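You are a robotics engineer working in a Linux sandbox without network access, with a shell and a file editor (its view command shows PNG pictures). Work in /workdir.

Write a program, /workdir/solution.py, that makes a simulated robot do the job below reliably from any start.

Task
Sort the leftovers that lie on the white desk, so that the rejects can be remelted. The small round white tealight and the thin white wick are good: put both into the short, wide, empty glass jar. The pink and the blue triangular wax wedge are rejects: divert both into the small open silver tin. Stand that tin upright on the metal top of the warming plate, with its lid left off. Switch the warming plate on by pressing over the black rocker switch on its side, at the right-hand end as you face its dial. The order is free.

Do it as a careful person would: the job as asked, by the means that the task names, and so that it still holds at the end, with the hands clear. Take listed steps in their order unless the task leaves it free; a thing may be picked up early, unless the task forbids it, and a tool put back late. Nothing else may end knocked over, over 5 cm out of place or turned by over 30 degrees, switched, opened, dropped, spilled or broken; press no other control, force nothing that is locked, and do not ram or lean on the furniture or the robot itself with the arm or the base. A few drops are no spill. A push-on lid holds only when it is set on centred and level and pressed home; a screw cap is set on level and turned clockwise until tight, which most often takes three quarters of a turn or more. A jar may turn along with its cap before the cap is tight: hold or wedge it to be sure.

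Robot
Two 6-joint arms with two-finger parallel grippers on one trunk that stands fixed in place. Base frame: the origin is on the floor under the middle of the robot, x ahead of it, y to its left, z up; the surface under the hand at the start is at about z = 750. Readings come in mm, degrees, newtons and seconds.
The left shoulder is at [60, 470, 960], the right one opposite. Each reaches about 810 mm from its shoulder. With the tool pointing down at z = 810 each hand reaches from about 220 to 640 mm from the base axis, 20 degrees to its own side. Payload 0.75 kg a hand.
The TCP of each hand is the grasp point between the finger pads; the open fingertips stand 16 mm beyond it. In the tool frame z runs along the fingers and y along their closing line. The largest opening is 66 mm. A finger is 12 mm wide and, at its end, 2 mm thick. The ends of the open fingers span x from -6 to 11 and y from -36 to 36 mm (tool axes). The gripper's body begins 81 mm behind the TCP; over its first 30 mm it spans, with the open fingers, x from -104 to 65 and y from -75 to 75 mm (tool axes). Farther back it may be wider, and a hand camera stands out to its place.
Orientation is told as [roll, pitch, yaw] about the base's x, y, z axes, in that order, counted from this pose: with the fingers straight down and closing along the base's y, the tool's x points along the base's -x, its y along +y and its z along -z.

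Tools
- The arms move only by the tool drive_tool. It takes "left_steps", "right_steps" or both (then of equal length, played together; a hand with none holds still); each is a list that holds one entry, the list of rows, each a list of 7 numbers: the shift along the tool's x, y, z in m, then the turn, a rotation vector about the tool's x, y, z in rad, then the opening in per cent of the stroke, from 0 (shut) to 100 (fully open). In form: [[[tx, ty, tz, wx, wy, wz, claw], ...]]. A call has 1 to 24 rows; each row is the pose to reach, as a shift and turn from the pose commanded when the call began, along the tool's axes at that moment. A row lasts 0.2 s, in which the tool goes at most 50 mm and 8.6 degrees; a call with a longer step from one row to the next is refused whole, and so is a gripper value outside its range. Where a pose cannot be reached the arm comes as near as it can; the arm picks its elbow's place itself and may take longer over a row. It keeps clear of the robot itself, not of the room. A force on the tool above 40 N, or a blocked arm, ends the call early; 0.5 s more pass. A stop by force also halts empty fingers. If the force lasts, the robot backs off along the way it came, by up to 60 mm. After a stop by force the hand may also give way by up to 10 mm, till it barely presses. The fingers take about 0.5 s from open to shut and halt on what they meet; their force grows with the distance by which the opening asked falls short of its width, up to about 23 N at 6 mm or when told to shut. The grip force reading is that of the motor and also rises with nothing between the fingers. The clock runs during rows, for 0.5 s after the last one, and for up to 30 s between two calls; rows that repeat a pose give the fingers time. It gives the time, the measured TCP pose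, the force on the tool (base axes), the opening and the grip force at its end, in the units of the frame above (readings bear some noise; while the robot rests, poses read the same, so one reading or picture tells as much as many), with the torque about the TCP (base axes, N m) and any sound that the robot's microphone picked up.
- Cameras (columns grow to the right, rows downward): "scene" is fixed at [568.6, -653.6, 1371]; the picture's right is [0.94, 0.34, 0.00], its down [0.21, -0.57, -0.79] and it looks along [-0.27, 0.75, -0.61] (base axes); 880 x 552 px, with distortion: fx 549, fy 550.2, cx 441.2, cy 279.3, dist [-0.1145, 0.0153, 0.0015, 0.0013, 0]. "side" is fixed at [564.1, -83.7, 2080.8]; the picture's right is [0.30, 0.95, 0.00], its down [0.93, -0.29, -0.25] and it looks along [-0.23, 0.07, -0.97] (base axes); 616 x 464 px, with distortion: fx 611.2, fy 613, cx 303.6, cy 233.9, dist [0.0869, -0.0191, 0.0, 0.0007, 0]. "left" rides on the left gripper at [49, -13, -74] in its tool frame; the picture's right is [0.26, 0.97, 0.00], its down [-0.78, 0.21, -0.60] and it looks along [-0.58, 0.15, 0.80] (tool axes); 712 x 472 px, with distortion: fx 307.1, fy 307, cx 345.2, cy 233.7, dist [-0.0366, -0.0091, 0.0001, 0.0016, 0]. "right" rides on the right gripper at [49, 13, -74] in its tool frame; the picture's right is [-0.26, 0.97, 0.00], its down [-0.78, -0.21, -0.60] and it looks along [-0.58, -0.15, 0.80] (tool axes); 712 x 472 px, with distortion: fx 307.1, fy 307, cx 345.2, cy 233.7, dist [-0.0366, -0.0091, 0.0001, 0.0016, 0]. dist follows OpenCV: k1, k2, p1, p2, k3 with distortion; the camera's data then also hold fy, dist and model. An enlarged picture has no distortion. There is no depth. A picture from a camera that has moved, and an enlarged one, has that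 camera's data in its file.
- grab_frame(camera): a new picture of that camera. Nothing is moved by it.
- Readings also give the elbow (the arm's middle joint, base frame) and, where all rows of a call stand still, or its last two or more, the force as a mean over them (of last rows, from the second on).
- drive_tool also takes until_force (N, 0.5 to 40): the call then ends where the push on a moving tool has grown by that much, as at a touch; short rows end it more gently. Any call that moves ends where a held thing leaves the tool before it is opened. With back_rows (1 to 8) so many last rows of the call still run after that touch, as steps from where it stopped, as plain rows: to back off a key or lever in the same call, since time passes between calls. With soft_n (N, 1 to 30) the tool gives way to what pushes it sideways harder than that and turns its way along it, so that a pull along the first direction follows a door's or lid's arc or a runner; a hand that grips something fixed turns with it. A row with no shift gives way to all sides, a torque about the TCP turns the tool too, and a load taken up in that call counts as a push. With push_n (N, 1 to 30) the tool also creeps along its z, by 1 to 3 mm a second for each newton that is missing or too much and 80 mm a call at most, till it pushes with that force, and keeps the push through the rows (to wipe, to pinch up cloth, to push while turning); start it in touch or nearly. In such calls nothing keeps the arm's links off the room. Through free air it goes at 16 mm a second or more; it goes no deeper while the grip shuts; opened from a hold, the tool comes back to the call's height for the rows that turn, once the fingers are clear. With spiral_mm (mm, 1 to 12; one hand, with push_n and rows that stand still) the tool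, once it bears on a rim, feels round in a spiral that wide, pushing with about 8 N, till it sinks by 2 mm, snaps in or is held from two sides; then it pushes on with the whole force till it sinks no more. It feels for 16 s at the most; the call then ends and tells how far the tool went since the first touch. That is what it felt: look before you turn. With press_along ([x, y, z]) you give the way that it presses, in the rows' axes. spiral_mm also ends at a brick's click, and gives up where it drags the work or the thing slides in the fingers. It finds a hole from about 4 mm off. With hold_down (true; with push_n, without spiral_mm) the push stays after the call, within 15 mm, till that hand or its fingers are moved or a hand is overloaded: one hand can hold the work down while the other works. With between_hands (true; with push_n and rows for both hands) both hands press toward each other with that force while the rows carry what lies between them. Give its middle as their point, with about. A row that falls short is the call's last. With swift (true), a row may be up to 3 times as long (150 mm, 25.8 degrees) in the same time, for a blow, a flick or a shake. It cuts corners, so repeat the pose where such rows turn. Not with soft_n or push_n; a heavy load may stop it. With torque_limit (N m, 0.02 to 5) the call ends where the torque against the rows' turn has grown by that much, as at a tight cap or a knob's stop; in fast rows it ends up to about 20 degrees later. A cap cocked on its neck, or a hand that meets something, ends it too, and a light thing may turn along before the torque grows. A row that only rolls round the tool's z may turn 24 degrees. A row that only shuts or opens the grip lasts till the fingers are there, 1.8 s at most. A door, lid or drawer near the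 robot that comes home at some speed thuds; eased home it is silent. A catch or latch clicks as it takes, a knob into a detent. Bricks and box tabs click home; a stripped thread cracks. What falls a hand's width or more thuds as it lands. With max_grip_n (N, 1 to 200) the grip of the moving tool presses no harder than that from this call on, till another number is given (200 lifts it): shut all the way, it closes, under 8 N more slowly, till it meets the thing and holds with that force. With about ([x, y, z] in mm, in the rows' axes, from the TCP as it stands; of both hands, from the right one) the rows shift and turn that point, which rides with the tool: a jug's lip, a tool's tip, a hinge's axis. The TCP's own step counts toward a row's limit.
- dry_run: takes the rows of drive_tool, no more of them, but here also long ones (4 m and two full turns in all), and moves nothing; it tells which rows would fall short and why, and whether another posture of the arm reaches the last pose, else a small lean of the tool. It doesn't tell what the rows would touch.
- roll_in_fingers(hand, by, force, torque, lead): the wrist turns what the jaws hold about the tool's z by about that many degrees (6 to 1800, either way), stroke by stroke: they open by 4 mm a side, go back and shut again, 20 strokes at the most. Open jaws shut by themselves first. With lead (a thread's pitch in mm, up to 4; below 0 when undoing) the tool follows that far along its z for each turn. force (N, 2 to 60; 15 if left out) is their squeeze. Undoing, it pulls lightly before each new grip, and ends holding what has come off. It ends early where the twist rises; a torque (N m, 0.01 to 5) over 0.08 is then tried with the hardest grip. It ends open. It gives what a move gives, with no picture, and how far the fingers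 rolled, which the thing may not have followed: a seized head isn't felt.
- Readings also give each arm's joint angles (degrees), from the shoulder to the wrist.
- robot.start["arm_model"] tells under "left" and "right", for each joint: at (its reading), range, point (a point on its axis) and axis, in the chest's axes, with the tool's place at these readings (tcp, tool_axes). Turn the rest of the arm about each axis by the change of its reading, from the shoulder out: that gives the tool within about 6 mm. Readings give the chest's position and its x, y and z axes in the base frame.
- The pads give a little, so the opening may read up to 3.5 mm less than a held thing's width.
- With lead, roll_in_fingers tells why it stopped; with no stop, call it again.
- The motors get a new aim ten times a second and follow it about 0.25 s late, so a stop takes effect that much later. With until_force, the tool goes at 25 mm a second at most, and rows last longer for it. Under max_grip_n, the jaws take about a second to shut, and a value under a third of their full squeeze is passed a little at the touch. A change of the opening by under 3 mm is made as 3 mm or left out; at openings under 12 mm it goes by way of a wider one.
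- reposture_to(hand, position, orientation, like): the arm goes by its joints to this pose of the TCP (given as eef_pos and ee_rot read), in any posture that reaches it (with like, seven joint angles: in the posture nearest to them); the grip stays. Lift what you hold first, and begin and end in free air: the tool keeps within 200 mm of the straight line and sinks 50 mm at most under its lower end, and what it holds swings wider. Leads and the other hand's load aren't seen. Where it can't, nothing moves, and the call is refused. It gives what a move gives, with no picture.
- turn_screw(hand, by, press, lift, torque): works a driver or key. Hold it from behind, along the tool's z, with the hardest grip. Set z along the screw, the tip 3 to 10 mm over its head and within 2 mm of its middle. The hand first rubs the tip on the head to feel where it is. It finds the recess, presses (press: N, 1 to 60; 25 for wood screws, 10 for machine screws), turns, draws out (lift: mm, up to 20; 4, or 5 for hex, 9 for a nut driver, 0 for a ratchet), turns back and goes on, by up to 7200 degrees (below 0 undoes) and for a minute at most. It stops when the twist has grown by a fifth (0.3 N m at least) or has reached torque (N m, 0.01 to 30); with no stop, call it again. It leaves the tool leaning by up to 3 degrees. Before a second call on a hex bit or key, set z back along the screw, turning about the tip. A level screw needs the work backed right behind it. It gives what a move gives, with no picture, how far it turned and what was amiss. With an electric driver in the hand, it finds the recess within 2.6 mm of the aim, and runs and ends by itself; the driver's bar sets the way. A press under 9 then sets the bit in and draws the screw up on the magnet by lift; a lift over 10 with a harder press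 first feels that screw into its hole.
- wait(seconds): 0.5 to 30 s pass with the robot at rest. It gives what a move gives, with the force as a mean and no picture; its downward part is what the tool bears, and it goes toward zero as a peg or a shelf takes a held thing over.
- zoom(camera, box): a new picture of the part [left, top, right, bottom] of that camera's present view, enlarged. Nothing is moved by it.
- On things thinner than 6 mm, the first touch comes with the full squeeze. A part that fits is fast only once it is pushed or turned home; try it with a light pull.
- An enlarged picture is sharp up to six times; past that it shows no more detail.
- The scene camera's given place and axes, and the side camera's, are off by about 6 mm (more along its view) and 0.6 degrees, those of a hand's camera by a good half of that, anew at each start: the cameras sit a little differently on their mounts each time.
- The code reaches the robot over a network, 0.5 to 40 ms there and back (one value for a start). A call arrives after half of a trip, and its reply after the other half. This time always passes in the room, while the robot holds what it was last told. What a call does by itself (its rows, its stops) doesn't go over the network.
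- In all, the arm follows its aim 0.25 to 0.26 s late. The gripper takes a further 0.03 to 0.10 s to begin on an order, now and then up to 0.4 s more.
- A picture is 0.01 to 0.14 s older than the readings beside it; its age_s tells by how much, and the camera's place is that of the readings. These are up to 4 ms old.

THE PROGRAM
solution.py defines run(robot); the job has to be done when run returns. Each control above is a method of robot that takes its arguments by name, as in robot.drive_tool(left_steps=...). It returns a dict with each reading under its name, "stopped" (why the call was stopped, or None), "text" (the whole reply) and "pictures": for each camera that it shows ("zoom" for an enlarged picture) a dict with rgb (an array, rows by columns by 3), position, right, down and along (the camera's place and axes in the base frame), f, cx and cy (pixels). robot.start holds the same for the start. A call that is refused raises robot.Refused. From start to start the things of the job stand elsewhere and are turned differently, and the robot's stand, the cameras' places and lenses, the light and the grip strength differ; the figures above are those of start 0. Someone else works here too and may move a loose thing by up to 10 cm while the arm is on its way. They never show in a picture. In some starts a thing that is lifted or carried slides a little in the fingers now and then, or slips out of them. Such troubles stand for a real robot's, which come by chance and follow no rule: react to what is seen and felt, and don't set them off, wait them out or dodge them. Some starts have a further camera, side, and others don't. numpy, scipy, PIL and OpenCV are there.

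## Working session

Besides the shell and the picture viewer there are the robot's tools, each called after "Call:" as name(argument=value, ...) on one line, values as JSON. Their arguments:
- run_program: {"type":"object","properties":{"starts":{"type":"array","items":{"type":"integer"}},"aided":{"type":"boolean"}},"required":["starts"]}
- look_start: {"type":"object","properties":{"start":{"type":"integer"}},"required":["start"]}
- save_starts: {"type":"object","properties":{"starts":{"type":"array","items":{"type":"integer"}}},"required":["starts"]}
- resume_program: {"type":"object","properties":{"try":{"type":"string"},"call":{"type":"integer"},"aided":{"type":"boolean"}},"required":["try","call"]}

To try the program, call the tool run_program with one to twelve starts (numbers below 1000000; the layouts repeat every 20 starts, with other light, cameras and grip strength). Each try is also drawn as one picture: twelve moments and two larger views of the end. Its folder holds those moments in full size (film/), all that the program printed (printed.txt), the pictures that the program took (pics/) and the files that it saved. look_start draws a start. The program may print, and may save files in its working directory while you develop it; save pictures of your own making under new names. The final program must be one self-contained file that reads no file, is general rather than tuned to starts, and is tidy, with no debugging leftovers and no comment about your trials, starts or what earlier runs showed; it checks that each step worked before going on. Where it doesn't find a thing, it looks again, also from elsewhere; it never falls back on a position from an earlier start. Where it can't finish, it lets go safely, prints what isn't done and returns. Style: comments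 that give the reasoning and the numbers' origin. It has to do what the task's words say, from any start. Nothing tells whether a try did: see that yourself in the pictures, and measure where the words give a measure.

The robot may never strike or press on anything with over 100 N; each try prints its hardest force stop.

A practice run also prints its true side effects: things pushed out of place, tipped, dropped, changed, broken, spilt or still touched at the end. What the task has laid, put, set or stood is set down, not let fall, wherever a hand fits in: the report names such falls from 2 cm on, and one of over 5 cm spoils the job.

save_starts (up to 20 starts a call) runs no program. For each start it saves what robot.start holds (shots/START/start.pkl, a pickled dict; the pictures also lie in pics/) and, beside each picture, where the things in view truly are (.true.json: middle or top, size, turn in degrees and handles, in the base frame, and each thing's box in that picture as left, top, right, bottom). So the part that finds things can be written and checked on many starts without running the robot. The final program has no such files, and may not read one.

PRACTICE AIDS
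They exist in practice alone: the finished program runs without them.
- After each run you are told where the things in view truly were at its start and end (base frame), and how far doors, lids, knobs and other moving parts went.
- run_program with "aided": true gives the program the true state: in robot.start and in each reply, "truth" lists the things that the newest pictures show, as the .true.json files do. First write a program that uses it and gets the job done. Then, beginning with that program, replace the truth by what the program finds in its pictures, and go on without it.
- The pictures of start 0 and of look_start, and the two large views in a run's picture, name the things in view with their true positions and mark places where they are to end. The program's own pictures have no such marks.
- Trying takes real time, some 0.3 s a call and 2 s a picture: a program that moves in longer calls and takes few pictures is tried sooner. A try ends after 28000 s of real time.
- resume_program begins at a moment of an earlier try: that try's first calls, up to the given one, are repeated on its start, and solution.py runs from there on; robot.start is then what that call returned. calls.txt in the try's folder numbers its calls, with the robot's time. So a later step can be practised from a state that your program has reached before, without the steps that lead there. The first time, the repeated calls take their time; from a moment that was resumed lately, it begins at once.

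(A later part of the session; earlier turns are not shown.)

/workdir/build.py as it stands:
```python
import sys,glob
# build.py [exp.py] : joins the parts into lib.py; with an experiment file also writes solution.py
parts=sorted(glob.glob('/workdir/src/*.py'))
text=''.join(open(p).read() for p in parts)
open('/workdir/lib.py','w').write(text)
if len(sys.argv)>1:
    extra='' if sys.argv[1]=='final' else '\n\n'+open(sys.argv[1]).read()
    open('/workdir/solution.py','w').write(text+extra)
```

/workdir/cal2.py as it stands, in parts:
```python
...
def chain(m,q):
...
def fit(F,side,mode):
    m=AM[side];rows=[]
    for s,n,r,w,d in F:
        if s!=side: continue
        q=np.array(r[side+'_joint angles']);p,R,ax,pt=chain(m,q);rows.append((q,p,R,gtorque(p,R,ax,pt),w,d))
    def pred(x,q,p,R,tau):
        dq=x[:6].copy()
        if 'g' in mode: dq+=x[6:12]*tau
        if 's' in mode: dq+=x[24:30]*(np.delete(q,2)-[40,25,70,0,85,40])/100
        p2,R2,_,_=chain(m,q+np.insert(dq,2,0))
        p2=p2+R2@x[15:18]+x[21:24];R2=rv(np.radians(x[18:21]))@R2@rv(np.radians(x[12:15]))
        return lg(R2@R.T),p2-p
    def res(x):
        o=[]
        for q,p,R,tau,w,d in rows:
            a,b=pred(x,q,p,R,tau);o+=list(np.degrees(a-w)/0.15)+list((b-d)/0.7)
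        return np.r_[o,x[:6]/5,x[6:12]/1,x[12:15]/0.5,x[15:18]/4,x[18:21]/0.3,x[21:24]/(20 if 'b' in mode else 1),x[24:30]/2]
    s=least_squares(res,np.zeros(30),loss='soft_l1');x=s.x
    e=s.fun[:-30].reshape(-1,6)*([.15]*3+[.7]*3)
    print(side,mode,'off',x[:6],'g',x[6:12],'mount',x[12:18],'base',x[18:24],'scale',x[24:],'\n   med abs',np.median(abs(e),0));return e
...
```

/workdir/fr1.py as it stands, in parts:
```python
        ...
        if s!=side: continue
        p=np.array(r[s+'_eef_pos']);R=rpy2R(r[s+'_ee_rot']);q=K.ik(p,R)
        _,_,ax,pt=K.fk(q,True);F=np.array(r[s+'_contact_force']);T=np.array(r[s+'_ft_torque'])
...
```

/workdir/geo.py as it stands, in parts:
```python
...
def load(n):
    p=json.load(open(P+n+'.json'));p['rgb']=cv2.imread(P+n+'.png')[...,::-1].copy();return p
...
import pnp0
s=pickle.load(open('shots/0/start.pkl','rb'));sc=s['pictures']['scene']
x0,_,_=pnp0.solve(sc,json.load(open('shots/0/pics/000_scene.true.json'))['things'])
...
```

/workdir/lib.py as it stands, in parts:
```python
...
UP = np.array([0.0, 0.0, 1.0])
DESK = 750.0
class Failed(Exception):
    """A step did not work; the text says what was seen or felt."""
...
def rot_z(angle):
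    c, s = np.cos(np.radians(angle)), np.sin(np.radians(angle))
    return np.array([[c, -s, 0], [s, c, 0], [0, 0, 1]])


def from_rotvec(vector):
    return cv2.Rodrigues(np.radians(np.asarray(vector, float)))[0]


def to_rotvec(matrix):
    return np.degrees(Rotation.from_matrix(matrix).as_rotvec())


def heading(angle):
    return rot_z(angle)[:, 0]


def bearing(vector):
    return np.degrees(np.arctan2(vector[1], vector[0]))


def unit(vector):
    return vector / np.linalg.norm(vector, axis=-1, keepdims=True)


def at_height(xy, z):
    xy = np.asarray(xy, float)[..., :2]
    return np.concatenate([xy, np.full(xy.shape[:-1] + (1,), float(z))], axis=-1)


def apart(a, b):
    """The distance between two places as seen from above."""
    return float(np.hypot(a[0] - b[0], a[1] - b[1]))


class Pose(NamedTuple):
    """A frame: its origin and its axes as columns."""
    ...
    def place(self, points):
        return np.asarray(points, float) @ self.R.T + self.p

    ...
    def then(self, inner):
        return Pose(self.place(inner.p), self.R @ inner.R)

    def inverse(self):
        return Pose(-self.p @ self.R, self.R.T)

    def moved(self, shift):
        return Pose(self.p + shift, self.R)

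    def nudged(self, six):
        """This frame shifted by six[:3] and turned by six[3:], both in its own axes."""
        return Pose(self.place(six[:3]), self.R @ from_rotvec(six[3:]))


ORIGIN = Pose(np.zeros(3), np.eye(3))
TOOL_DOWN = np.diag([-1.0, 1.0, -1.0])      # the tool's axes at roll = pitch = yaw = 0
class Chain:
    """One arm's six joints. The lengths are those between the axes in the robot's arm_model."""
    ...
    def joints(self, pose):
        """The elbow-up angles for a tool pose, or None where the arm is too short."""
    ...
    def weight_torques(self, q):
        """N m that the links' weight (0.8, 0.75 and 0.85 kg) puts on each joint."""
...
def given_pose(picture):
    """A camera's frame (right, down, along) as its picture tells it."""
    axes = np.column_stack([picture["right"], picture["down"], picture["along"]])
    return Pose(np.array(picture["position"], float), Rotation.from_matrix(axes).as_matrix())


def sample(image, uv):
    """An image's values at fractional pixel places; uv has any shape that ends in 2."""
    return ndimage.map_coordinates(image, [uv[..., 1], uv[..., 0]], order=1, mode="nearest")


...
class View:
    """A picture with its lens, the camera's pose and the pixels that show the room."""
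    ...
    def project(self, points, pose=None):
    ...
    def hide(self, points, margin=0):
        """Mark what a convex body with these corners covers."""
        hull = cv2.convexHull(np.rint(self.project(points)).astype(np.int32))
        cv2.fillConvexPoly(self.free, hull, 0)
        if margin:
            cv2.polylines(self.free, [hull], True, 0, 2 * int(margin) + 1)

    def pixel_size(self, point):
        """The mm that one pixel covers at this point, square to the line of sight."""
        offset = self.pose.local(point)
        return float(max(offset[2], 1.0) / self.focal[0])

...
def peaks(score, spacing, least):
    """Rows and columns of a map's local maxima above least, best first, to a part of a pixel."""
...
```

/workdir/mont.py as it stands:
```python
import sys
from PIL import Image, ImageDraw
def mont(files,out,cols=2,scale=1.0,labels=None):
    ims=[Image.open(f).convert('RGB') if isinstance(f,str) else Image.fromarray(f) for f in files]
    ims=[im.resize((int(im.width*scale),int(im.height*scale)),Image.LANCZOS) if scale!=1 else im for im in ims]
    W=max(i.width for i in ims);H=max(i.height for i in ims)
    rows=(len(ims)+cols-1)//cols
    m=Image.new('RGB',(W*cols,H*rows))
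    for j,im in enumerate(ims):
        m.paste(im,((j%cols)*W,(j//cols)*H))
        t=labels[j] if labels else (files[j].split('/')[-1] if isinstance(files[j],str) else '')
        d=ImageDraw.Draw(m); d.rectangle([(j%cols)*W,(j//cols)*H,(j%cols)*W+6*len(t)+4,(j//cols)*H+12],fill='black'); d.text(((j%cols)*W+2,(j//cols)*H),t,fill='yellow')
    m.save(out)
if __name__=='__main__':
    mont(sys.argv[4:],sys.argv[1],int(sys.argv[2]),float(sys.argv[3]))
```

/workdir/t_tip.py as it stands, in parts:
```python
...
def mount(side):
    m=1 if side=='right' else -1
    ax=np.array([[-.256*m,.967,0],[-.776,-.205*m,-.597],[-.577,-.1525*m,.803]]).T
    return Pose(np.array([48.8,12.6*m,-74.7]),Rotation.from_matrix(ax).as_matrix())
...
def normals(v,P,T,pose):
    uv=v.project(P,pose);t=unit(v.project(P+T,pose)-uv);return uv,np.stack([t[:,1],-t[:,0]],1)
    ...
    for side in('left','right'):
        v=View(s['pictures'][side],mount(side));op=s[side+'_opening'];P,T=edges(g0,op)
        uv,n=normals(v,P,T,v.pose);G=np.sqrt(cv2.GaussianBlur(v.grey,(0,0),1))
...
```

```bash
cd /workdir && cat > src/d_room.py <<'E'

# ------------------------------------------------------------------------------------------
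# The shapes of the gripper and of what it must keep clear of
# ------------------------------------------------------------------------------------------

STROKE = 66.0
TIP = np.array([3.6, 0.0, 16.3])    # midway between the fingertips' ends, in the tool frame


def finger_section(up, opening, side):
    """A finger's four corners, up mm above its end: near and far from the camera, outer first.

    The fingers are wedges. The slopes are those of their outline in the hand cameras.
    """
    near, far = 8.5 + 0.22 * up, -1.2 - 0.34 * up
    outer, inner = opening / 2 + 2.6 + 0.39 * min(up, 62), opening / 2 + 0.09 * up
    return np.array([[x, side * y, TIP[2] - up] for y in (outer, inner) for x in (near, far)])


def block(*spans):
    """Points on the faces of a box, about 20 mm apart."""
    ticks = [np.linspace(a, b, 2 + int((b - a) / 20)) for a, b in spans]
    points = np.array(list(itertools.product(*ticks)))
    return points[np.any((points == points.min(axis=0)) | (points == points.max(axis=0)), axis=1)]


# The rail, the camera, the bracket opposite the camera and the wrist.
HAND_BODY = np.vstack([block((-45, 30), (-75, 75), (-110, -81)), block((28, 68), (-36, 36), (-95, -60)),
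                       block((-128, -65), (-28, 28), (-135, -92)), block((-45, 45), (-45, 45), (-240, -110))])


def gripper_points(opening):
    sections = [finger_section(up, opening, side) for up in range(0, 97, 6) for side in (-1, 1)]
    outer_middles = [section[:2].mean(axis=0) for section in sections]
    return np.vstack(sections + outer_middles + [HAND_BODY])


class Slab(NamedTuple):
    """An upright box: a span along each level axis of a frame, and its top."""
    frame: Pose
    along: tuple
    across: tuple
    top: float

    def beside(self, points):
        local = self.frame.local(points)
        gaps = np.stack([np.maximum(low - local[..., i], local[..., i] - high)
                         for i, (low, high) in enumerate((self.along, self.across))])
        return np.hypot(*gaps.clip(0)) + gaps.max(axis=0).clip(None, 0)


class Drum(NamedTuple):
    """An upright cylinder."""
    centre: np.ndarray
    radius: float
    top: float

    def beside(self, points):
        return np.hypot(points[..., 0] - self.centre[0], points[..., 1] - self.centre[1]) - self.radius


def clearance(points, solids):
    """The least distance from the points to the solids; below zero where one is inside."""
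    least = 1000.0
    for solid in solids:
        beside, above = solid.beside(points), points[..., 2] - solid.top
        gap = np.hypot(beside.clip(0), above.clip(0)) + np.maximum(beside, above).clip(None, 0)
        least = min(least, float(gap.min()))
    return least


# The plank that carries both arms juts out over the desk's near edge.
PLANK = Slab(ORIGIN, (-200, 178), (-700, 700), 834.0)

# The warming plate in its own frame: the origin is the middle of its metal top, x runs to the
# switch's end and y away from the dial.
PLATE_TOP = 862.0
HOLES = np.array([[(i - 5.5) * 11.8, (j - 2) * 11.8, 0] for i in range(12) for j in range(5)])


def plate_solids(plate):
    """Its housing, top and dial, the heat gun beside it, and the carton and stock behind it."""
    return [Slab(plate, (-140, 158), (-81, 81), 843.0), Slab(plate, (-100, 100), (-52, 52), PLATE_TOP),
            Slab(plate, (0, 45), (-98, -80), 815.0), Slab(plate, (-430, -160), (-70, 70), 812.0),
            Slab(plate, (-400, 400), (135, 600), 985.0)]

E
cat > src/e_arm.py <<'E'

# ------------------------------------------------------------------------------------------
# One arm: true poses in, rows out
# ------------------------------------------------------------------------------------------

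class Stopped(Failed):
    """The robot ended a move early."""


class Arm:
    """Moves one arm by true tool poses.

    Three things lie between a command and the true pose. Each joint sags under the links'
    weight and sticks by a fixed angle short of its aim; both show in the readings and are
    added to the command beforehand. Each reading is also off by an angle that only a camera
    can tell; calibrate() finds those.
    """
    SAG = np.array([0, 0.17, 0.09, 1.0, 0.7, 0])             # degrees for each N m
    STICK = np.array([0.18, 1.05, 0.48, 0.16, 0.22, 0.22])   # degrees

    def __init__(self, robot, side):
        self.robot, self.side, self.chain = robot, side, Chain(side)
        self.errors = np.zeros(15)      # joint offsets, the tool's nudge, the shoulder's shift
        self.command = None             # the commanded pose, None while it is not known
        self.way = np.zeros(6)          # the way that each joint last moved
        self.claw = STROKE
        self.load = np.zeros((0, 3))    # points of what is held, in the tool frame
        self.heard = ""
        self.take(robot.start)
        self.mount = self.told.inverse().then(given_pose(robot.start["pictures"][side]))

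    def take(self, reply):
        angles = Rotation.from_euler("xyz", reply[self.side + "_ee_rot"], degrees=True)
        self.told = Pose(np.array(reply[self.side + "_eef_pos"], float), angles.as_matrix() @ TOOL_DOWN)
        # The pose is told more finely than the joint angles, so these are taken from it.
        coarse, fine = np.delete(reply[self.side + "_joint angles"], 2), self.chain.joints(self.told)
        self.q = fine if fine is not None and np.abs(fine - coarse).max() < 1 else coarse
        self.opening = float(reply[self.side + "_opening"])
        self.heard += str(reply.get("text", ""))

    def pose_at(self, q, errors=None):
        errors = self.errors if errors is None else errors
        return self.chain.pose(q + errors[:6]).nudged(errors[6:12]).moved(errors[12:])

    def joints_for(self, pose, slack=0.0):
        """The readings at which the tool truly has this pose, or None if it is out of reach."""
        nudge = ORIGIN.nudged(self.errors[6:12])
        q = self.chain.joints(pose.moved(-self.errors[12:]).then(nudge.inverse()))
        if q is None:
            return None
        q = q - self.errors[:6]
        return q if np.all((q > Chain.LOW - slack) & (q < Chain.HIGH + slack)) else None

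    @property
    def pose(self):
        return self.pose_at(self.q)

    def points(self, opening=None):
        return np.vstack([gripper_points(self.opening if opening is None else opening), self.load])

    def aim(self, q):
        """The command that leaves the joints at q when they arrive by self.way."""
        return self.chain.pose(q - self.SAG * self.chain.weight_torques(q) + self.STICK * self.way)

    def find_command(self):
        """Rows count from the commanded pose. At the start and after a stop that is unknown,
        and a reposture to the place where the tool already is makes it known."""
        self.way = np.zeros(6)
        pose = self.aim(self.q)
        angles = Rotation.from_matrix(pose.R @ TOOL_DOWN).as_euler("xyz", degrees=True)
        like = np.insert(self.q, 2, 0.0)
        self.take(self.robot.reposture_to(hand=self.side, position=pose.p.tolist(),
                                          orientation=angles.tolist(), like=like.tolist()))
        self.command = pose

    def drive(self, poses, **options):
        """Send commanded poses, cut into rows and calls of the lengths that drive_tool takes."""
        steps = []
        for pose in poses:
            last = steps[-1] if steps else self.command
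            shift, turn = pose.p - last.p, to_rotvec(last.R.T @ pose.R)
            count = int(max(np.linalg.norm(shift) / 48, np.linalg.norm(turn) / 8.3)) + 1
            steps += [Pose(last.p + shift * k / count, last.R @ from_rotvec(turn * k / count))
                      for k in range(1, count + 1)]
        for first in range(0, len(steps), 24):
            part, back = steps[first:first + 24], self.command.inverse()
            rows = [[*(step.p / 1000).tolist(), *np.radians(to_rotvec(step.R)).tolist(),
                     float(100 * self.claw / STROKE)] for step in map(back.then, part)]
            reply = self.robot.drive_tool(**{self.side + "_steps": [rows]}, **options)
            self.take(reply)
            self.command = part[-1]
            if reply["stopped"]:
                self.command = None
                raise Stopped(f"the {self.side} arm stopped: {reply['stopped']}")

    def follow(self, path, **options):
        """Go through these joint readings, one to a row."""
        if self.command is None:
            self.find_command()
        poses, play = [], self.q.copy()
        for q in path:
            # A joint counts as turning back once it is asked back by more than its noise.
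            moving = np.abs(q - play) > 0.04
            self.way = np.where(moving, np.sign(q - play), self.way)
            play = np.where(moving, q, play)
            poses.append(self.aim(q))
        self.drive(poses, **options)

    def line(self, start, goal, step, slack=6.0):
        """Joint readings along a straight line, step mm to a row, or None if out of reach.

        The tool turns as it would if the joints went straight from end to end, which never
        leads the wrist through the end of its range.
        """
        first, last = self.joints_for(start, 30.0), self.joints_for(goal, slack)
        if first is None or last is None:
            return None
        count = int(max(np.linalg.norm(goal.p - start.p) / step, np.abs(last - first).max() / 6.5)) + 1
        keep = np.linalg.norm(to_rotvec(start.R.T @ goal.R)) < 20 and abs(last[5] - first[5]) < 90
        path = []
        for share in np.arange(1, count + 1) / count:
            axes = (start.R @ from_rotvec(share * to_rotvec(start.R.T @ goal.R)) if keep
                    else self.pose_at(first + share * (last - first)).R)
            path.append(self.joints_for(Pose(start.p + share * (goal.p - start.p), axes), slack + 6))
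        return None if any(q is None for q in path) else path

    def slide(self, goal, step=12.0, within=None, **options):
        """Go straight to a pose; with within, correct until the readings are that near (mm)."""
        path = self.line(self.pose, goal, step)
        if path is None:
            raise Failed(f"the {self.side} arm cannot reach {goal.p.round()}")
        self.follow(path + path[-1:], **options)
        if within:
            self.settle(goal, within)

    def settle(self, goal, within):
        wanted = self.joints_for(goal, 30.0)
        asked = wanted.copy()
        for _ in range(4):
            if np.linalg.norm(self.pose.p - goal.p) < within:
                return
            short = wanted - self.q
            moving = np.abs(short) > 0.03
            same = np.sign(short) == self.way
            asked = np.where(moving, np.where(same, asked + short, wanted), asked)
            self.way = np.where(moving, np.sign(short), self.way)
            self.drive([self.aim(asked)] * 2)

    def route(self, goal, solids, step, start=None):
        """Up, across and down to a pose, no higher than it takes to clear the solids."""
        start, points = start or self.pose, self.points()
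        ends = min(clearance(end.place(points), solids) for end in (start, goal))
        low = min(start.p[2], goal.p[2])
        for height in low + np.array([0, 15, 30, 45, 60, 80, 100, 125, 150, 180, 220, 260]):
            stops = [start] + [end.moved(UP * max(0, height - end.p[2])) for end in (start, goal)] + [goal]
            legs = [self.line(a, b, step) for a, b in zip(stops, stops[1:])
                    if a is stops[1] or np.linalg.norm(a.p - b.p) > 1]
            if any(leg is None for leg in legs):
                continue
            across = legs[int(height - start.p[2] > 1)]
            swept = np.array([self.pose_at(q).place(points) for q in across])
            if min(clearance(swept, solids), swept[..., 2].min() - DESK) >= min(18.0, max(ends - 1, 8.0)):
                return [q for leg in legs for q in leg]
        return None

    def travel(self, goal, solids, step=30.0, within=None):
        path = self.route(goal, solids, step)
        if path is None:
            # From one stretched pose to another the way leads back in, over the arm's own side.
            via = self.rest_pose(reach=380, swing=25)
            legs = self.route(via, solids, step), self.route(goal, solids, step, via)
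            if None in legs:
                raise Failed(f"no clear way for the {self.side} arm to {goal.p.round()}")
            path = legs[0] + legs[1]
        self.follow(path + path[-1:])
        if within:
            self.settle(goal, within)

    def rest_pose(self, reach=270.0, swing=0.0):
        """High in front of its own shoulder, where the hand is out of everybody's way."""
        angle = self.chain.sign * swing
        return Pose(at_height(self.chain.shoulder + reach * heading(angle), 1030), rot_z(angle) @ TOOL_DOWN)

    def grip(self, opening, **options):
        if self.command is None:
            self.find_command()
        self.claw = float(np.clip(opening, 0, STROKE))
        self.drive([self.command] * 3, **options)

    def feel(self):
        self.take(self.robot.wait(seconds=0.5))

    def look(self, points=None, margin=1.25):
        """A picture from the hand's camera, enlarged round the points if some are given."""
        view = take_view(self.robot, self.side, self.pose.then(self.mount), points, margin)
        for side, (low, high) in itertools.product((-1, 1), ((0, 30), (30, 62))):
            corners = [finger_section(up, self.opening, side) for up in (low, high)]
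            view.hide(self.pose.place(np.vstack(corners)), view.focal[0] / 55)
        if len(self.load):
            view.hide(self.pose.place(self.load), view.focal[0] / 30)
        view.q = self.q
        return view


def take_view(robot, camera, pose, points=None, margin=1.25):
    """A new picture of a camera whose true pose is known, enlarged round the points if given."""
    if points is not None:
        whole = View(robot.start["pictures"][camera], pose)
        size = np.array(whole.grey.shape[::-1], float)
        uv = whole.project(points).reshape(-1, 2)
        # Past six times an enlargement shows no more.
        box = size * np.clip((np.ptp(uv, axis=0) * margin / size).max(), 1 / 6, 1)
        corner = np.clip((uv.min(axis=0) + uv.max(axis=0) - box) / 2, 0, size - box)
        if box[0] < 0.8 * size[0]:
            reply = robot.zoom(camera=camera, box=[int(v) for v in (*corner, *(corner + box))])
            return View(reply["pictures"]["zoom"], pose)
    return View(robot.grab_frame(camera=camera)["pictures"][camera], pose)

E
cat > src/f_calib.py <<'E'

# ------------------------------------------------------------------------------------------
# Calibration: each hand camera by the fingertips, everything else by the plate's holes
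# ------------------------------------------------------------------------------------------

def edge_steps(grey, uv, normals, reach):
    """How far along each normal the picture brightens most steeply, and by how much in all."""
    ticks = np.arange(-reach, reach + 0.1, 0.25)
    profile = sample(grey, uv[:, None] + ticks[:, None] * normals[:, None])
    slope = ndimage.gaussian_filter1d(profile, 3, axis=1, order=1)
    weight = (slope - 0.5 * slope.max(axis=1, keepdims=True)).clip(0)
    return weight @ ticks / (weight.sum(axis=1) + 1e-9), profile[:, -1] - profile[:, 0]


def fit_mount(picture, mount, opening):
    """Move a hand camera in the tool frame till the dark fingertips are where it sees them.

    Returns the camera's frame and the share of the outline that agrees with it.
    """
    points, tangents = [], []
    for side in (-1, 1):
        end, above = finger_section(0, opening, side), finger_section(24, opening, side)
        for a, b, count in ((end[0], above[0], 10), (end[3], end[2], 5), (above[3], end[3], 10)):
            points.append(np.linspace(a, b, count + 2)[1:-1])
            tangents.append(np.tile(side * unit(b - a), (count, 1)))
    points, tangents, view = np.vstack(points), np.vstack(tangents), View(picture, mount)
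    outward = unit(view.project(points + tangents) - view.project(points))[:, ::-1] * [1, -1]
    shifts = np.array(list(itertools.product(np.arange(-11, 11.1, 0.8), repeat=3)))
    uv, tone = view.project(points - shifts[:, None]), np.sqrt(cv2.GaussianBlur(view.grey, (0, 0), 1.2))
    contrast = (sample(tone, uv + 2.5 * outward) - sample(tone, uv - 2.5 * outward)).mean(axis=1)

    def camera(x):
        return Pose(x[:3], rot_z(x[3])).then(mount)

    x = np.append(shifts[np.argmax(contrast)], 0.0)
    for _ in range(3):
        uv = view.project(points, camera(x))
        offset, rise = edge_steps(view.grey, uv, outward, 4)
        edge = uv + offset[:, None] * outward

        def misses(x):
            across = ((view.project(points, camera(x)) - edge) * outward).sum(axis=1)
            return np.append(across * (rise > 25), x / [8, 8, 8, 2])

        fit = optimize.least_squares(misses, x, loss="soft_l1", f_scale=0.5)
        x = fit.x
    return camera(x), float(np.mean((np.abs(fit.fun[:-4]) < 1) & (rise > 25)))


def find_holes(view, low, high):
    """The 12 by 5 holes in the plate's top, sought between two corners.

    Returns those seen, in the plate's frame, and their pixels; or None.
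    """
    sheet = view.sheet(low, high, PLATE_TOP, 0.5)
    grey = sheet.rgb.mean(axis=2)
    ground = cv2.medianBlur(grey.astype(np.uint8), 13).astype(np.float32)
    dark = cv2.GaussianBlur((ground - grey) / (ground + 20), (0, 0), 1.8)
    spots, depth = peaks(dark * (sheet.seen & (ground > 70)), 13, 0.035)
    xy = sheet.xy(spots)
    if len(xy) < 45:
        return None
    tree = spatial.cKDTree(xy)
    cells = np.array(list(itertools.product(range(-12, 13), repeat=2)))
    tried = np.zeros(len(xy), bool)
    for seed in range(len(xy)):
        # A hole inside the grid has two opposite pairs of neighbours, square to each other.
        gaps, near = tree.query(xy[seed], 5)
        arms = xy[near[1:]] - xy[seed]
        arms = arms[np.argsort(np.arctan2(arms[:, 1], arms[:, 0]))]
        if (tried[seed] or gaps[1] < 8.5 or gaps[4] > 15.5
                or np.abs(arms[:2] + arms[2:]).max() > 2 or abs(unit(arms[0]) @ unit(arms[1])) > 0.35):
            continue
        guess, span = xy[seed] + cells @ (arms[:2] - arms[2:]) / 2, np.abs(cells).max(axis=1)
        for ring in (1, 2, 3, 5, 8, 12, 12):
            gaps, near = tree.query(guess)
            hit = (gaps < 1.6) & (span <= ring) & (depth[near] > 0.3 * depth[seed])
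            warp = cv2.findHomography(np.float32(cells[hit]), np.float32(xy[near[hit]]))[0] \
                if hit.sum() >= 8 else None
            if warp is None:
                break
            guess = cv2.perspectiveTransform(np.float32([cells]), warp)[0]
        else:
            tried[near[hit]] = True
            found = number_holes(hit.reshape(25, 25), xy[near].reshape(25, 25, 2))
            if found:
                return found[0], view.project(at_height(found[1], PLATE_TOP))
    return None


def number_holes(hit, xy):
    """Match the hit cells of a lattice to HOLES, if exactly one place of the grid fits them."""
    for hit, xy in ((hit, xy), (hit.T, xy.swapaxes(0, 1))):
        counts = np.lib.stride_tricks.sliding_window_view(hit, (12, 5)).sum(axis=(2, 3))
        second, best = np.sort(counts, axis=None)[-2:]
        if best >= 42 and best - second >= 2:
            i, j = np.unravel_index(counts.argmax(), counts.shape)
            hit, xy = hit[i:i + 12, j:j + 5], xy[i:i + 12, j:j + 5]
            basis = np.linalg.lstsq(np.c_[HOLES[hit.ravel(), :2], np.ones(best)], xy[hit], rcond=None)[0]
            # The dial faces the robot, so the plate's y points away from it and its x to the right.
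            signs = [1 if basis[0, 1] < 0 else -1, 1 if basis[1, 0] > 0 else -1, 1]
            return HOLES[hit.ravel()] * signs, xy[hit]
    return None


def plate_frame(x):
    return Pose(at_height(x[:2], PLATE_TOP), rot_z(x[2]))


def adjust(sightings, plate):
    """Fit the plate's place and the errors of the arms and fixed cameras to pictures of the holes.

    A sighting is (arm or fixed camera, view, holes, pixels). The spreads that hold the errors
    near zero are the ones given for this robot; each picture may be off a little on its own.
    """
    owners = list(dict.fromkeys(owner for owner, *_ in sightings))
    spread = np.concatenate([[60, 60, 20]] + [owner.SPREAD for owner in owners]
                            + [[0.4, 0.4, 0.4, 0.08, 0.08, 0.08]] * len(sightings))
    cuts = np.cumsum([3] + [len(owner.SPREAD) for owner in owners] + [6] * len(sightings))[:-1]
    guess = np.array([*plate.p[:2], bearing(plate.R[:, 0])])

    def misses(x):
        place, *parts = np.split(x * spread, cuts)
        frame, out = plate_frame(guess + place), [x]
        for (owner, view, holes, uv), own in zip(sightings, parts[len(owners):]):
            camera = owner.camera_at(view, parts[owners.index(owner)]).nudged(own)
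            # A hole's middle is found to about 0.15 mm.
            scale = view.pixel_size(frame.p) / 0.15
            out.append(((view.project(frame.place(holes), camera) - uv) * scale).ravel())
        return np.concatenate(out)

    start = optimize.least_squares(misses, np.zeros(len(spread)), max_nfev=12).x
    fit = optimize.least_squares(misses, start, loss="soft_l1", f_scale=2.0, max_nfev=8)
    place, *parts = np.split(fit.x * spread, cuts)
    for owner, errors in zip(owners, parts):
        owner.errors = errors
    return plate_frame(guess + place)


class FixedCamera:
    SPREAD = np.array([4, 4, 8, 0.5, 0.5, 0.5])

    def __init__(self, robot, name):
        self.robot, self.name, self.errors = robot, name, np.zeros(6)
        self.told = given_pose(robot.start["pictures"][name])

    def camera_at(self, view, errors):
        return self.told.nudged(errors)

    def look(self, points=None, margin=1.25):
        return take_view(self.robot, self.name, self.told.nudged(self.errors), points, margin)

E
python3 - <<'E'
import re
p='/workdir/src/e_arm.py';s=open(p).read()
s=s.replace('''    STICK = np.array([0.18, 1.05, 0.48, 0.16, 0.22, 0.22])   # degrees
''','''    STICK = np.array([0.18, 1.05, 0.48, 0.16, 0.22, 0.22])   # degrees
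    SPREAD = np.array([1.5, 1.5, 1.5, 3, 3, 3, 1, 1, 1, 0.4, 0.4, 0.4, 1.5, 1.5, 1.5])
''')
s=s.replace('''    def joints_for(''','''    def camera_at(self, view, errors):
        return self.pose_at(view.q, errors).then(self.mount)

    def joints_for(''')
open(p,'w').write(s)
E
python3 build.py; cat > t_cal0.py <<'E'
from lib import *
import pickle,json,time
np.set_printoptions(precision=2,suppress=True,linewidth=200)
class Rb: pass
for i in range(20):
    r=Rb();r.start=s=pickle.load(open(f'shots/{i}/start.pkl','rb'));o=f'{i} '
    T=[t for t in json.load(open(f'shots/{i}/pics/000_scene.true.json'))['things'] if 'top' in t][0]
    for side in('left','right'):
        a=Arm(r,side);m,q=fit_mount(s['pictures'][side],a.mount,a.opening);o+=f'{m.p-a.mount.p} {to_rotvec(m.R@a.mount.R.T)[2]:.1f} {q:.2f} | '
    for c in('left','right','scene','side'):
        v=View(s['pictures'][c],given_pose(s['pictures'][c]));t=time.time();h=find_holes(v,(380,-80),(720,400))
        o+=f'{c}:{0 if h is None else len(h[0])} '
    print(o,'%.2f'%(time.time()-t))
E
python3 t_cal0.py
```

```text
0 [0.3  1.85 1.66] -0.1 1.00 | [1.83 4.31 0.1 ] 0.2 1.00 | left:60 right:0 scene:46 side:60  0.20
1 [ 0.87 -0.69 -0.67] -0.4 0.94 | [-2.13 -0.62  0.56] -0.2 1.00 | left:60 right:0 scene:60 side:44  0.18
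2 [-0.74  1.99 -6.24] -0.3 0.98 | [-3.22  1.91 -0.31] 0.1 0.98 | left:60 right:0 scene:55 side:0  0.21
3 [-1.31 -3.83  2.63] 0.1 0.78 | [ 1.32 -2.66 -4.64] -0.1 1.00 | left:58 right:0 scene:0 side:60  0.18
4 [-1.15  2.03 -0.39] 0.1 0.92 | [-1.08 -0.4  -0.18] -0.1 0.98 | left:60 right:0 scene:60 side:60  0.18
5 [ 3.01  0.45 -2.01] 0.2 0.96 | [-1.73 -4.01 -1.28] -0.3 1.00 | left:60 right:0 scene:60 side:60  0.18
6 [ 3.31 -1.36 -0.1 ] 0.3 0.92 | [-1.35  0.75  5.48] -0.0 1.00 | left:60 right:0 scene:60 side:0  0.19
7 [ 4.65 -2.03  0.45] -0.0 1.00 | [ 1.84 -0.47  1.89] 0.2 1.00 | left:60 right:0 scene:60 side:0  0.22
8 [ 2.17 -0.84  1.91] 0.6 0.92 | [-1.7   2.31  2.61] 0.1 1.00 | left:60 right:0 scene:60 side:59  0.22
9 [ 4.   -0.68 -6.79] -0.1 0.96 | [ 0.19 -3.03 -1.64] -0.0 1.00 | left:60 right:0 scene:60 side:58  0.21
10 [-1.71  2.2   8.34] 0.1 0.98 | [-1.85 -2.83  3.51] -0.4 1.00 | left:60 right:0 scene:0 side:60  0.20
11 [-7.85 -0.13  9.39] 0.1 0.98 | [-4.01  0.16 -0.83] -0.0 1.00 | left:60 right:0 scene:60 side:60  0.18
12 [ 0.19 -3.94  1.94] -0.5 0.98 | [ 0.01 -2.59  1.14] 0.0 0.98 | left:56 right:0 scene:60 side:60  0.19
13 [ 1.57  1.07 -1.14] 0.1 0.96 | [-3.95 -3.52  3.4 ] 0.3 1.00 | left:60 right:0 scene:60 side:0  0.25
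14 [ 2.29 -0.65 -4.47] 0.9 0.76 | [ 7.18  1.93 -5.66] 0.5 1.00 | left:0 right:0 scene:60 side:44  0.22
15 [ 8.53 -0.18 -3.34] 0.3 0.92 | [-0.72  1.43  2.1 ] 0.5 1.00 | left:60 right:0 scene:60 side:0  0.21
16 [ 0.47 -0.65 -1.05] 0.0 0.76 | [-2.51  0.41  2.29] 0.2 1.00 | left:56 right:0 scene:60 side:60  0.19
17 [-5.56  3.17  5.74] 0.5 1.00 | [-0.57  1.56  2.08] 0.4 1.00 | left:60 right:0 scene:60 side:60  0.35
18 [ 0.82 -2.47  6.11] 0.5 0.98 | [ 1.63  3.01 -5.1 ] -0.2 1.00 | left:60 right:0 scene:60 side:60  0.19
19 [-1.88 -0.33 -1.34] -0.2 0.98 | [0.39 3.59 3.35] 0.3 1.00 | left:60 right:0 scene:60 side:0  0.20
```

```bash
cd /workdir && cat >> src/f_calib.py <<'E'

def vantage(arm, target, swing, reach, height, spin, slant):
    """A tool pose that shows the target slant degrees off the tool's axis, toward the fingertips.

    The wrist is at this reach and height, swung by so much from the target toward the arm's own side.
    """
    wrist = at_height(arm.chain.shoulder, height)
    wrist += reach * heading(bearing(target - wrist) - arm.chain.sign * swing)
    axes = rot_z(bearing(target - wrist) + arm.chain.sign * spin) @ TOOL_DOWN
    sight = unit(np.array([-46.0, -arm.mount.p[1], 46 / np.tan(np.radians(slant))]))
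    for _ in range(5):
        camera = wrist + axes @ (arm.mount.p + [0, 0, Chain.HAND])
        axes = from_rotvec(np.degrees(np.cross(axes @ sight, unit(target - camera)))) @ axes
    return Pose(wrist + axes[:, 2] * Chain.HAND, axes)


# Postures that differ in every joint, so that each joint's offset shows by itself.
VANTAGES = [(0, 420, 1220, 0, 14), (-14, 500, 1160, 45, 14), (0, 500, 1150, -10, 42), (22, 520, 1130, -45, 14),
            (25, 340, 1200, 20, 14), (5, 330, 1130, -25, 35), (10, 460, 1200, 0, 14), (-8, 420, 1230, -30, 14)]


def calibrate(robot, arms, cameras):
    """Find the warming plate and, by its holes, the errors of the arms and the cameras."""
    plate = locate_plate(arms, cameras)
    sightings = []

    def sight(owner):
        # Until an arm is calibrated its camera may be 8 degrees off, 70 mm at this distance.
        known = any(earlier is owner for earlier, *_ in sightings)
        reach = np.array([100, 130, 0]) if not known else np.array([60, 100, 0])
        view = owner.look(at_height(plate.p + reach * [[1, 1, 0], [1, -1, 0], [-1, 1, 0], [-1, -1, 0]], PLATE_TOP), 1)
        found = find_holes(view, plate.p - [130, 160, 0], plate.p + [130, 160, 0])
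        if found:
            sightings.append((owner, view, *found))
        return view if found else None

    for arm in arms:
        arm.travel(arm.rest_pose(), [PLANK])
    for camera in cameras:
        sight(camera)
    for arm in arms:
        count, mounted = 0, 0.0
        for place in VANTAGES:
            pose = vantage(arm, plate.p, *place)
            if count == 6 or arm.joints_for(pose) is None:
                continue
            arm.travel(pose, [PLANK] + plate_solids(plate), 40)
            if sight(arm):
                count += 1
                if count == 1:
                    plate = adjust(sightings, plate)
        if count < 3:
            raise Failed(f"the {arm.side} hand's camera saw the plate's holes only {count} times")
        arm.travel(arm.rest_pose(), [PLANK] + plate_solids(plate), 40)
    return adjust(sightings, plate), sightings


def locate_plate(arms, cameras):
    """The plate's frame, roughly: from the fixed cameras, else from the hands, else from nearer."""
    low, high = np.array([340, -300]), np.array([760, 450])
    tiles = [np.array([[x + a, y + b, PLATE_TOP] for a in (-150, 150) for b in (-150, 150)])
             for x in (540,) for y in (160, 0, 320, -160)]

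    def views():
        for owner in cameras + arms:
            yield owner.look()
        for camera, tile in itertools.product(cameras, tiles):
            yield camera.look(tile, 1)
        for arm, tile in itertools.product(arms, tiles):
            pose = vantage(arm, tile.mean(axis=0), *VANTAGES[0])
            if arm.joints_for(pose) is not None:
                arm.travel(pose, [PLANK])
                yield arm.look(tile, 1)
                arm.travel(arm.rest_pose(), [PLANK])

    for view in views():
        found = find_holes(view, low, high)
        if found:
            holes, uv = found
            fit = optimize.least_squares(lambda x: (view.project(plate_frame(x).place(holes)) - uv).ravel(),
                                         [*(low + high) / 2, -90])
            return plate_frame(fit.x)
    raise Failed("the warming plate was not found")

E
sed -i 's/np.arange(-11, 11.1, 0.8)/np.arange(-14, 14.1, 1.0)/' src/f_calib.py
cat > e_cal.py <<'E'
import pickle,time
np.set_printoptions(precision=1,suppress=True,linewidth=200)
def run(robot):
    arms=[Arm(robot,s) for s in('left','right')];cams=[FixedCamera(robot,n) for n in('scene','side') if n in robot.start['pictures']]
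    for a in arms: a.mount,q=fit_mount(robot.start['pictures'][a.side],a.mount,a.opening)
    t=time.process_time()
    plate,S=calibrate(robot,arms,cams)
    print('plate',plate.p,'%.1f'%bearing(plate.R[:,0]),'cpu %.0f'%(time.process_time()-t),[len(s[2]) for s in S])
    for o in arms+cams: print(o.errors)
    out=[]
    for o,v,h,uv in S:
        v.rgb=v.grey=v.free=None;out.append((getattr(o,'side',None) or o.name,dict(v.__dict__,pose=tuple(v.pose)),h,uv))
    pickle.dump((out,{a.side:tuple(a.mount) for a in arms}),open('S.pkl','wb'))
    a=arms[1];rng=np.random.default_rng(1);o=''
    for k in range(4):
        g=Pose(np.array([rng.uniform(260,450),rng.uniform(-350,-100),930]),rot_z(rng.uniform(-60,90))@TOOL_DOWN)
        a.travel(g,[PLANK]+plate_solids(plate));o+=f'{a.pose.p-g.p}'
        g=g.moved(-40*UP);a.slide(g);o+=f'{a.pose.p-g.p}';a.settle(g,0.7);o+=f'{a.pose.p-g.p}'
        g=g.moved(rng.normal(0,3,3));a.slide(g);o+=f'{a.pose.p-g.p}';a.settle(g,0.7);o+=f'{a.pose.p-g.p}\n'
    print(o)
E
python3 build.py e_cal.py
```

```text
(no output)
```

Call:
run_program(starts=[0,13], aided=true)

```text
start 0: the program ran to its end; ended at 121 s after 79 calls; force stops 0; side effects: none; picture: runs/006_start0/film.png
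truly, at the start (base frame, mm): tealight middle [469.0, -263.0, 758.0], turned 18.0 degrees; empty candle jar middle [261.0, -263.0, 794.0], turned -127.0 degrees; waxed wick middle [369.0, -97.0, 758.0], turned 71.0 degrees; wax wedge middle [228.0, 14.0, 753.0], turned 103.0 degrees; candle tin middle [311.0, 115.0, 775.0], turned 10.0 degrees; wax wedge middle [397.0, 288.0, 753.0], turned 59.0 degrees; warming plate top [537.0, 159.0, 862.0], turned -82.0 degrees; warming plate switch middle [568.0, 6.0, 806.0], turned to -0.0 degrees (shut 0.0, open 24.0); warming plate dial middle [452.0, 125.0, 795.0], turned to 0.0 degrees (shut 0.0, open 210.0); warming plate middle [541.0, 151.0, 806.0], turned -82.0 degrees; candle tin lid middle [550.0, -320.0, 755.0], turned -90.0 degrees; heat gun middle [500.0, 452.0, 774.0], turned -103.0 degrees
truly, at the end (base frame, mm): tealight middle [469.0, -263.0, 758.0], turned 18.0 degrees; empty candle jar middle [261.0, -263.0, 794.0], turned -127.0 degrees; waxed wick middle [369.0, -97.0, 758.0], turned 71.0 degrees; wax wedge middle [228.0, 14.0, 753.0], turned 103.0 degrees; candle tin middle [311.0, 115.0, 775.0], turned 10.0 degrees; wax wedge middle [397.0, 288.0, 753.0], turned 59.0 degrees; warming plate top [537.0, 159.0, 862.0], turned -82.0 degrees; warming plate switch middle [568.0, 6.0, 806.0], turned to -0.0 degrees (shut 0.0, open 24.0); candle tin lid middle [550.0, -320.0, 755.0], turned -90.0 degrees; heat gun switch middle [508.0, 491.0, 803.0], turned to -0.0 degrees (shut 0.0, open 24.0); heat gun middle [500.0, 452.0, 774.0], turned -103.0 degrees; heat gun cord middle [548.0, 701.0, 947.0]; wax wedge middle [261.0, 720.0, 753.0], turned 50.0 degrees; wax wedge middle [214.0, 726.0, 753.0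], turned -75.0 degrees; wax wedge middle [303.0, 755.0, 753.0], turned -80.0 degrees; wax wedge middle [243.0, 760.0, 753.0], turned 110.0 degrees
truly, parts that move: warming plate switch turns from 0 (shut) to 24 (open) degrees: -0 at the start, -0 to -0 on the way, -0 at the end; warming plate dial turns from 0 (shut) to 210 (open) degrees: 0 at the start, 0 to 0 on the way, 0 at the end; heat gun switch turns from 0 (shut) to 24 (open) degrees: -0 at the start, -0 to -0 on the way, -0 at the end; front box flap turns from 0 (shut) to 200 (open) degrees: 181.1 at the start, 181.1 to 181.1 on the way, 181.1 at the end; tare key slides from 0 (shut) to 2 (open) mm: -0 at the start, -0 to -0 on the way, -0 at the end
plate [526.8 153.8 862. ] -81.7 cpu 20 [60, 60, 60, 60, 60, 60, 60, 60, 60, 60, 60, 60, 60, 60]
[-1.4 -0.5  0.3  4.7  1.9 -2.9 -0.9 -0.3  5.3 -0.3 -0.4  0.  -0.6 -1.7 -1.8]
[ 0.5 -0.6  0.4 -0.8  0.4 -0.2  0.8 -1.4  2.2 -0.5 -0.1 -0.  -0.4  2.4 -4.3]
[ 4.6 -3.  33.7 -0.   0.2 -0.5]
[-9.8  4.5 39.   0.6  0.6  0.2]
[-3.5 -1.5 -0.7][-0.3 -2.  -0.6][-0.  -0.7  0.3][-1.1  0.3 -0.1][ 0.7 -1.  -0.6]
[-0.6 -2.6 -3.2][-1.6 -2.2 -1. ][-1.3 -0.5 -2.4][-0.4 -1.9 -1.5][0.9 0.3 0.7]
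[ 0.9  0.1 -1.7][-0.2 -1.3 -1.3][-1.7 -2.  -2.2][ 0.5 -3.6 -2. ][ 0.3 -0.9 -0.4]
[ 0.2 -1.2 -1.2][ 0.1 -1.  -1.8][ 0.7  0.1 -0.4][ 0.8 -0.2 -0.3][ 1.4  1.4 -0.1]

start 13: the program ran to its end; ended at 116 s after 76 calls; force stops 0; side effects: none; picture: runs/006_start13/film.png
truly, at the start (base frame, mm): tealight middle [580.0, -228.0, 758.0], turned -136.0 degrees; empty candle jar middle [269.0, -302.0, 794.0], turned -163.0 degrees; waxed wick middle [270.0, -125.0, 758.0], turned 94.0 degrees; wax wedge middle [341.0, -68.0, 753.0], turned -122.0 degrees; candle tin middle [273.0, 120.0, 775.0], turned -60.0 degrees; wax wedge middle [304.0, 249.0, 753.0], turned -1.0 degrees; warming plate top [537.0, 159.0, 862.0], turned -82.0 degrees; warming plate switch middle [568.0, 6.0, 806.0], turned to -0.0 degrees (shut 0.0, open 24.0); warming plate dial middle [452.0, 125.0, 795.0], turned to 0.0 degrees (shut 0.0, open 210.0); warming plate middle [541.0, 151.0, 806.0], turned -82.0 degrees; candle tin lid middle [550.0, -320.0, 755.0], turned -90.0 degrees
truly, at the end (base frame, mm): tealight middle [580.0, -228.0, 758.0], turned -136.0 degrees; empty candle jar middle [269.0, -302.0, 794.0], turned -163.0 degrees; waxed wick middle [270.0, -125.0, 758.0], turned 94.0 degrees; wax wedge middle [341.0, -68.0, 753.0], turned -122.0 degrees; candle tin middle [273.0, 120.0, 775.0], turned -60.0 degrees; wax wedge middle [304.0, 249.0, 753.0], turned -1.0 degrees; warming plate top [537.0, 159.0, 862.0], turned -82.0 degrees; warming plate switch middle [568.0, 6.0, 806.0], turned to -0.0 degrees (shut 0.0, open 24.0); candle tin lid middle [550.0, -320.0, 755.0], turned -90.0 degrees; heat gun switch middle [508.0, 491.0, 803.0],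 turned to -0.0 degrees (shut 0.0, open 24.0); heat gun middle [500.0, 452.0, 774.0], turned -103.0 degrees; heat gun cord middle [548.0, 701.0, 947.0]; wax wedge middle [261.0, 720.0, 753.0], turned 50.0 degrees; wax wedge middle [214.0, 726.0, 753.0], turned -75.0 degrees; wax wedge middle [303.0, 755.0, 753.0], turned -80.0 degrees; wax wedge middle [243.0, 760.0, 753.0], turned 110.0 degrees
truly, parts that move: warming plate switch turns from 0 (shut) to 24 (open) degrees: -0 at the start, -0 to -0 on the way, -0 at the end; warming plate dial turns from 0 (shut) to 210 (open) degrees: 0 at the start, 0 to 0 on the way, 0 at the end; heat gun switch turns from 0 (shut) to 24 (open) degrees: -0 at the start, -0 to -0 on the way, -0 at the end; front box flap turns from 0 (shut) to 200 (open) degrees: 181.1 at the start, 181.1 to 181.1 on the way, 181.1 at the end; tare key slides from 0 (shut) to 2 (open) mm: -0 at the start, -0 to -0 on the way, -0 at the end; left box flap turns from 0 (shut) to 200 (open) degrees: 158.1 at the start, 158.1 to 158.1 on the way, 158.1 at the end
plate [529.  155.3 862. ] -81.9 cpu 20 [60, 60, 60, 60, 60, 60, 60, 60, 60, 60, 60, 60, 60, 60]
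[-0.7 -0.2  0.4  1.9  1.5 -3.4 -0.8  0.1  5.2 -0.2  0.1  0.1  0.4 -3.8 -0.2]
[-0.1 -0.5  0.5  0.8 -0.3  2.6  0.6 -0.3  2.5 -0.  -0.   0.  -1.3  2.9 -2.9]
[19.8  4.7 33.8  0.6 -0.3  1.1]
[ 6.5 -7.9 28.  -0.8 -0.5  0.3]
[ 0.1  0.1 -0.6][-1.1 -0.9 -0.6][ 0.9 -0.4 -0.2][-0.7  0.7 -0.4][-1.7 -0.8 -1.9]
[-0.2 -0.9 -0.8][-1.5 -2.7 -1.9][-2.3 -1.8 -1.6][-2.2 -1.2 -2.4][-0.5  1.3  1. ]
[0.2 0.1 0.3][-0.6 -0.4 -2.4][ 0.4 -0.3 -0. ][-1.2 -0.4 -0.8][-0.4 -1.1 -0.7]
[ 0.6 -1.2  0.7][-1.8 -1.4 -2.5][ 0.6  0.1 -1. ][-0.8 -0.7  0.2][ 0.9  0.8 -0.8]
```

```bash
cd /workdir && cat > t_cal1.py <<'E'
from lib import *
import pickle,json,time,sys
np.set_printoptions(precision=2,suppress=True,linewidth=200)
class Rb: pass
def load(run):
    S,mounts=pickle.load(open(run+'/S.pkl','rb'));r=Rb();r.start=pickle.load(open('shots/0/start.pkl','rb'))
    own={}
    for n in('left','right'): own[n]=Arm(r,n);own[n].mount=Pose(*mounts[n])
    for n in('scene','side'):
        try: own[n]=FixedCamera(r,n);own[n].told=given_pose(json.load(open(f'{run}/pics/000_{n}.json')))
        except Exception: pass
    out=[]
    for n,d,h,uv in S:
        v=View.__new__(View);v.__dict__.update(d);v.pose=Pose(*d['pose']);out.append((own[n],v,h,uv))
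    return own,out
if __name__=='__main__':
  for run in sys.argv[1:]:
    own,S=load(run)
    owners=list(own.values())
    spread=np.concatenate([[60,60,20,1,1,3]]+[o.SPREAD for o in owners]+[[.4,.4,.4,.08,.08,.08]]*len(S))
    cuts=np.cumsum([6]+[len(o.SPREAD) for o in owners]+[6]*len(S))[:-1]
    def misses(x,det=False):
        place,*parts=np.split(x*spread,cuts);fr=plate_frame(np.array([537,159,-82])+place[:3]).moved(UP*place[5]*0);out=[x]
        for (o,v,h,uv),w in zip(S,parts[len(owners):]):
            cam=o.camera_at(v,parts[owners.index(o)]).nudged(w);out.append(((v.project(fr.place(h*[1+place[3]/11.8,1+place[4]/11.8,1]),cam)-uv)*v.pixel_size(fr.p)/.15).ravel())
        return out if det else np.concatenate(out)
    f=optimize.least_squares(misses,np.zeros(len(spread)),max_nfev=12)
    P=np.split(f.x*spread,cuts)
    for p in P[:5]:print(p)
    print(np.array(P[5:]).std(0),np.array([np.std(e)*.15 for e in misses(f.x,True)[1:]]))
E
python3 t_cal1.py runs/006_start0 runs/006_start13; python3 mont.py /tmp/a.png 4 0.45 $(ls runs/006_start13/pics/*zoom.png | head -16)
```

```text
[-4.   -2.76  0.4   0.29  0.4   0.  ]
[-1.44 -0.11 -0.11  4.43  1.74 -2.76 -0.27 -0.2  -0.06 -0.34 -0.38  0.05  0.52  0.77 -0.26]
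[ 0.43 -0.16 -0.   -0.92  0.31 -0.18  0.45 -0.4  -0.73 -0.39 -0.03 -0.   -1.02 -1.74 -0.81]
[ 4.42 -5.77  3.95 -0.33  0.18 -0.48]
[ 0.85 -1.44  3.57  0.31 -0.    0.27]
[0.09 0.12 0.14 0.03 0.03 0.02] [0.01 0.04 0.02 0.07 0.02 0.02 0.01 0.02 0.02 0.01 0.01 0.01 0.02 0.02]
[-1.62  0.57  0.39  0.29  0.39 -0.  ]
[-0.84  0.08  0.06  1.64  1.36 -3.2  -0.49 -0.08 -0.11 -0.23  0.18  0.06  1.76 -0.24  0.97]
[-0.05 -0.03  0.04  0.73 -0.37  2.57 -0.02 -0.13 -0.56  0.1   0.12  0.05 -0.45 -0.59  0.15]
[11.56  2.1   8.15  0.44  0.18  0.5 ]
[ 0.52  0.73 -2.44 -0.37 -0.17  0.04]
[0.08 0.09 0.07 0.02 0.02 0.02] [0.03 0.02 0.02 0.02 0.02 0.01 0.01 0.02 0.02 0.02 0.01 0.02 0.01 0.02]
```

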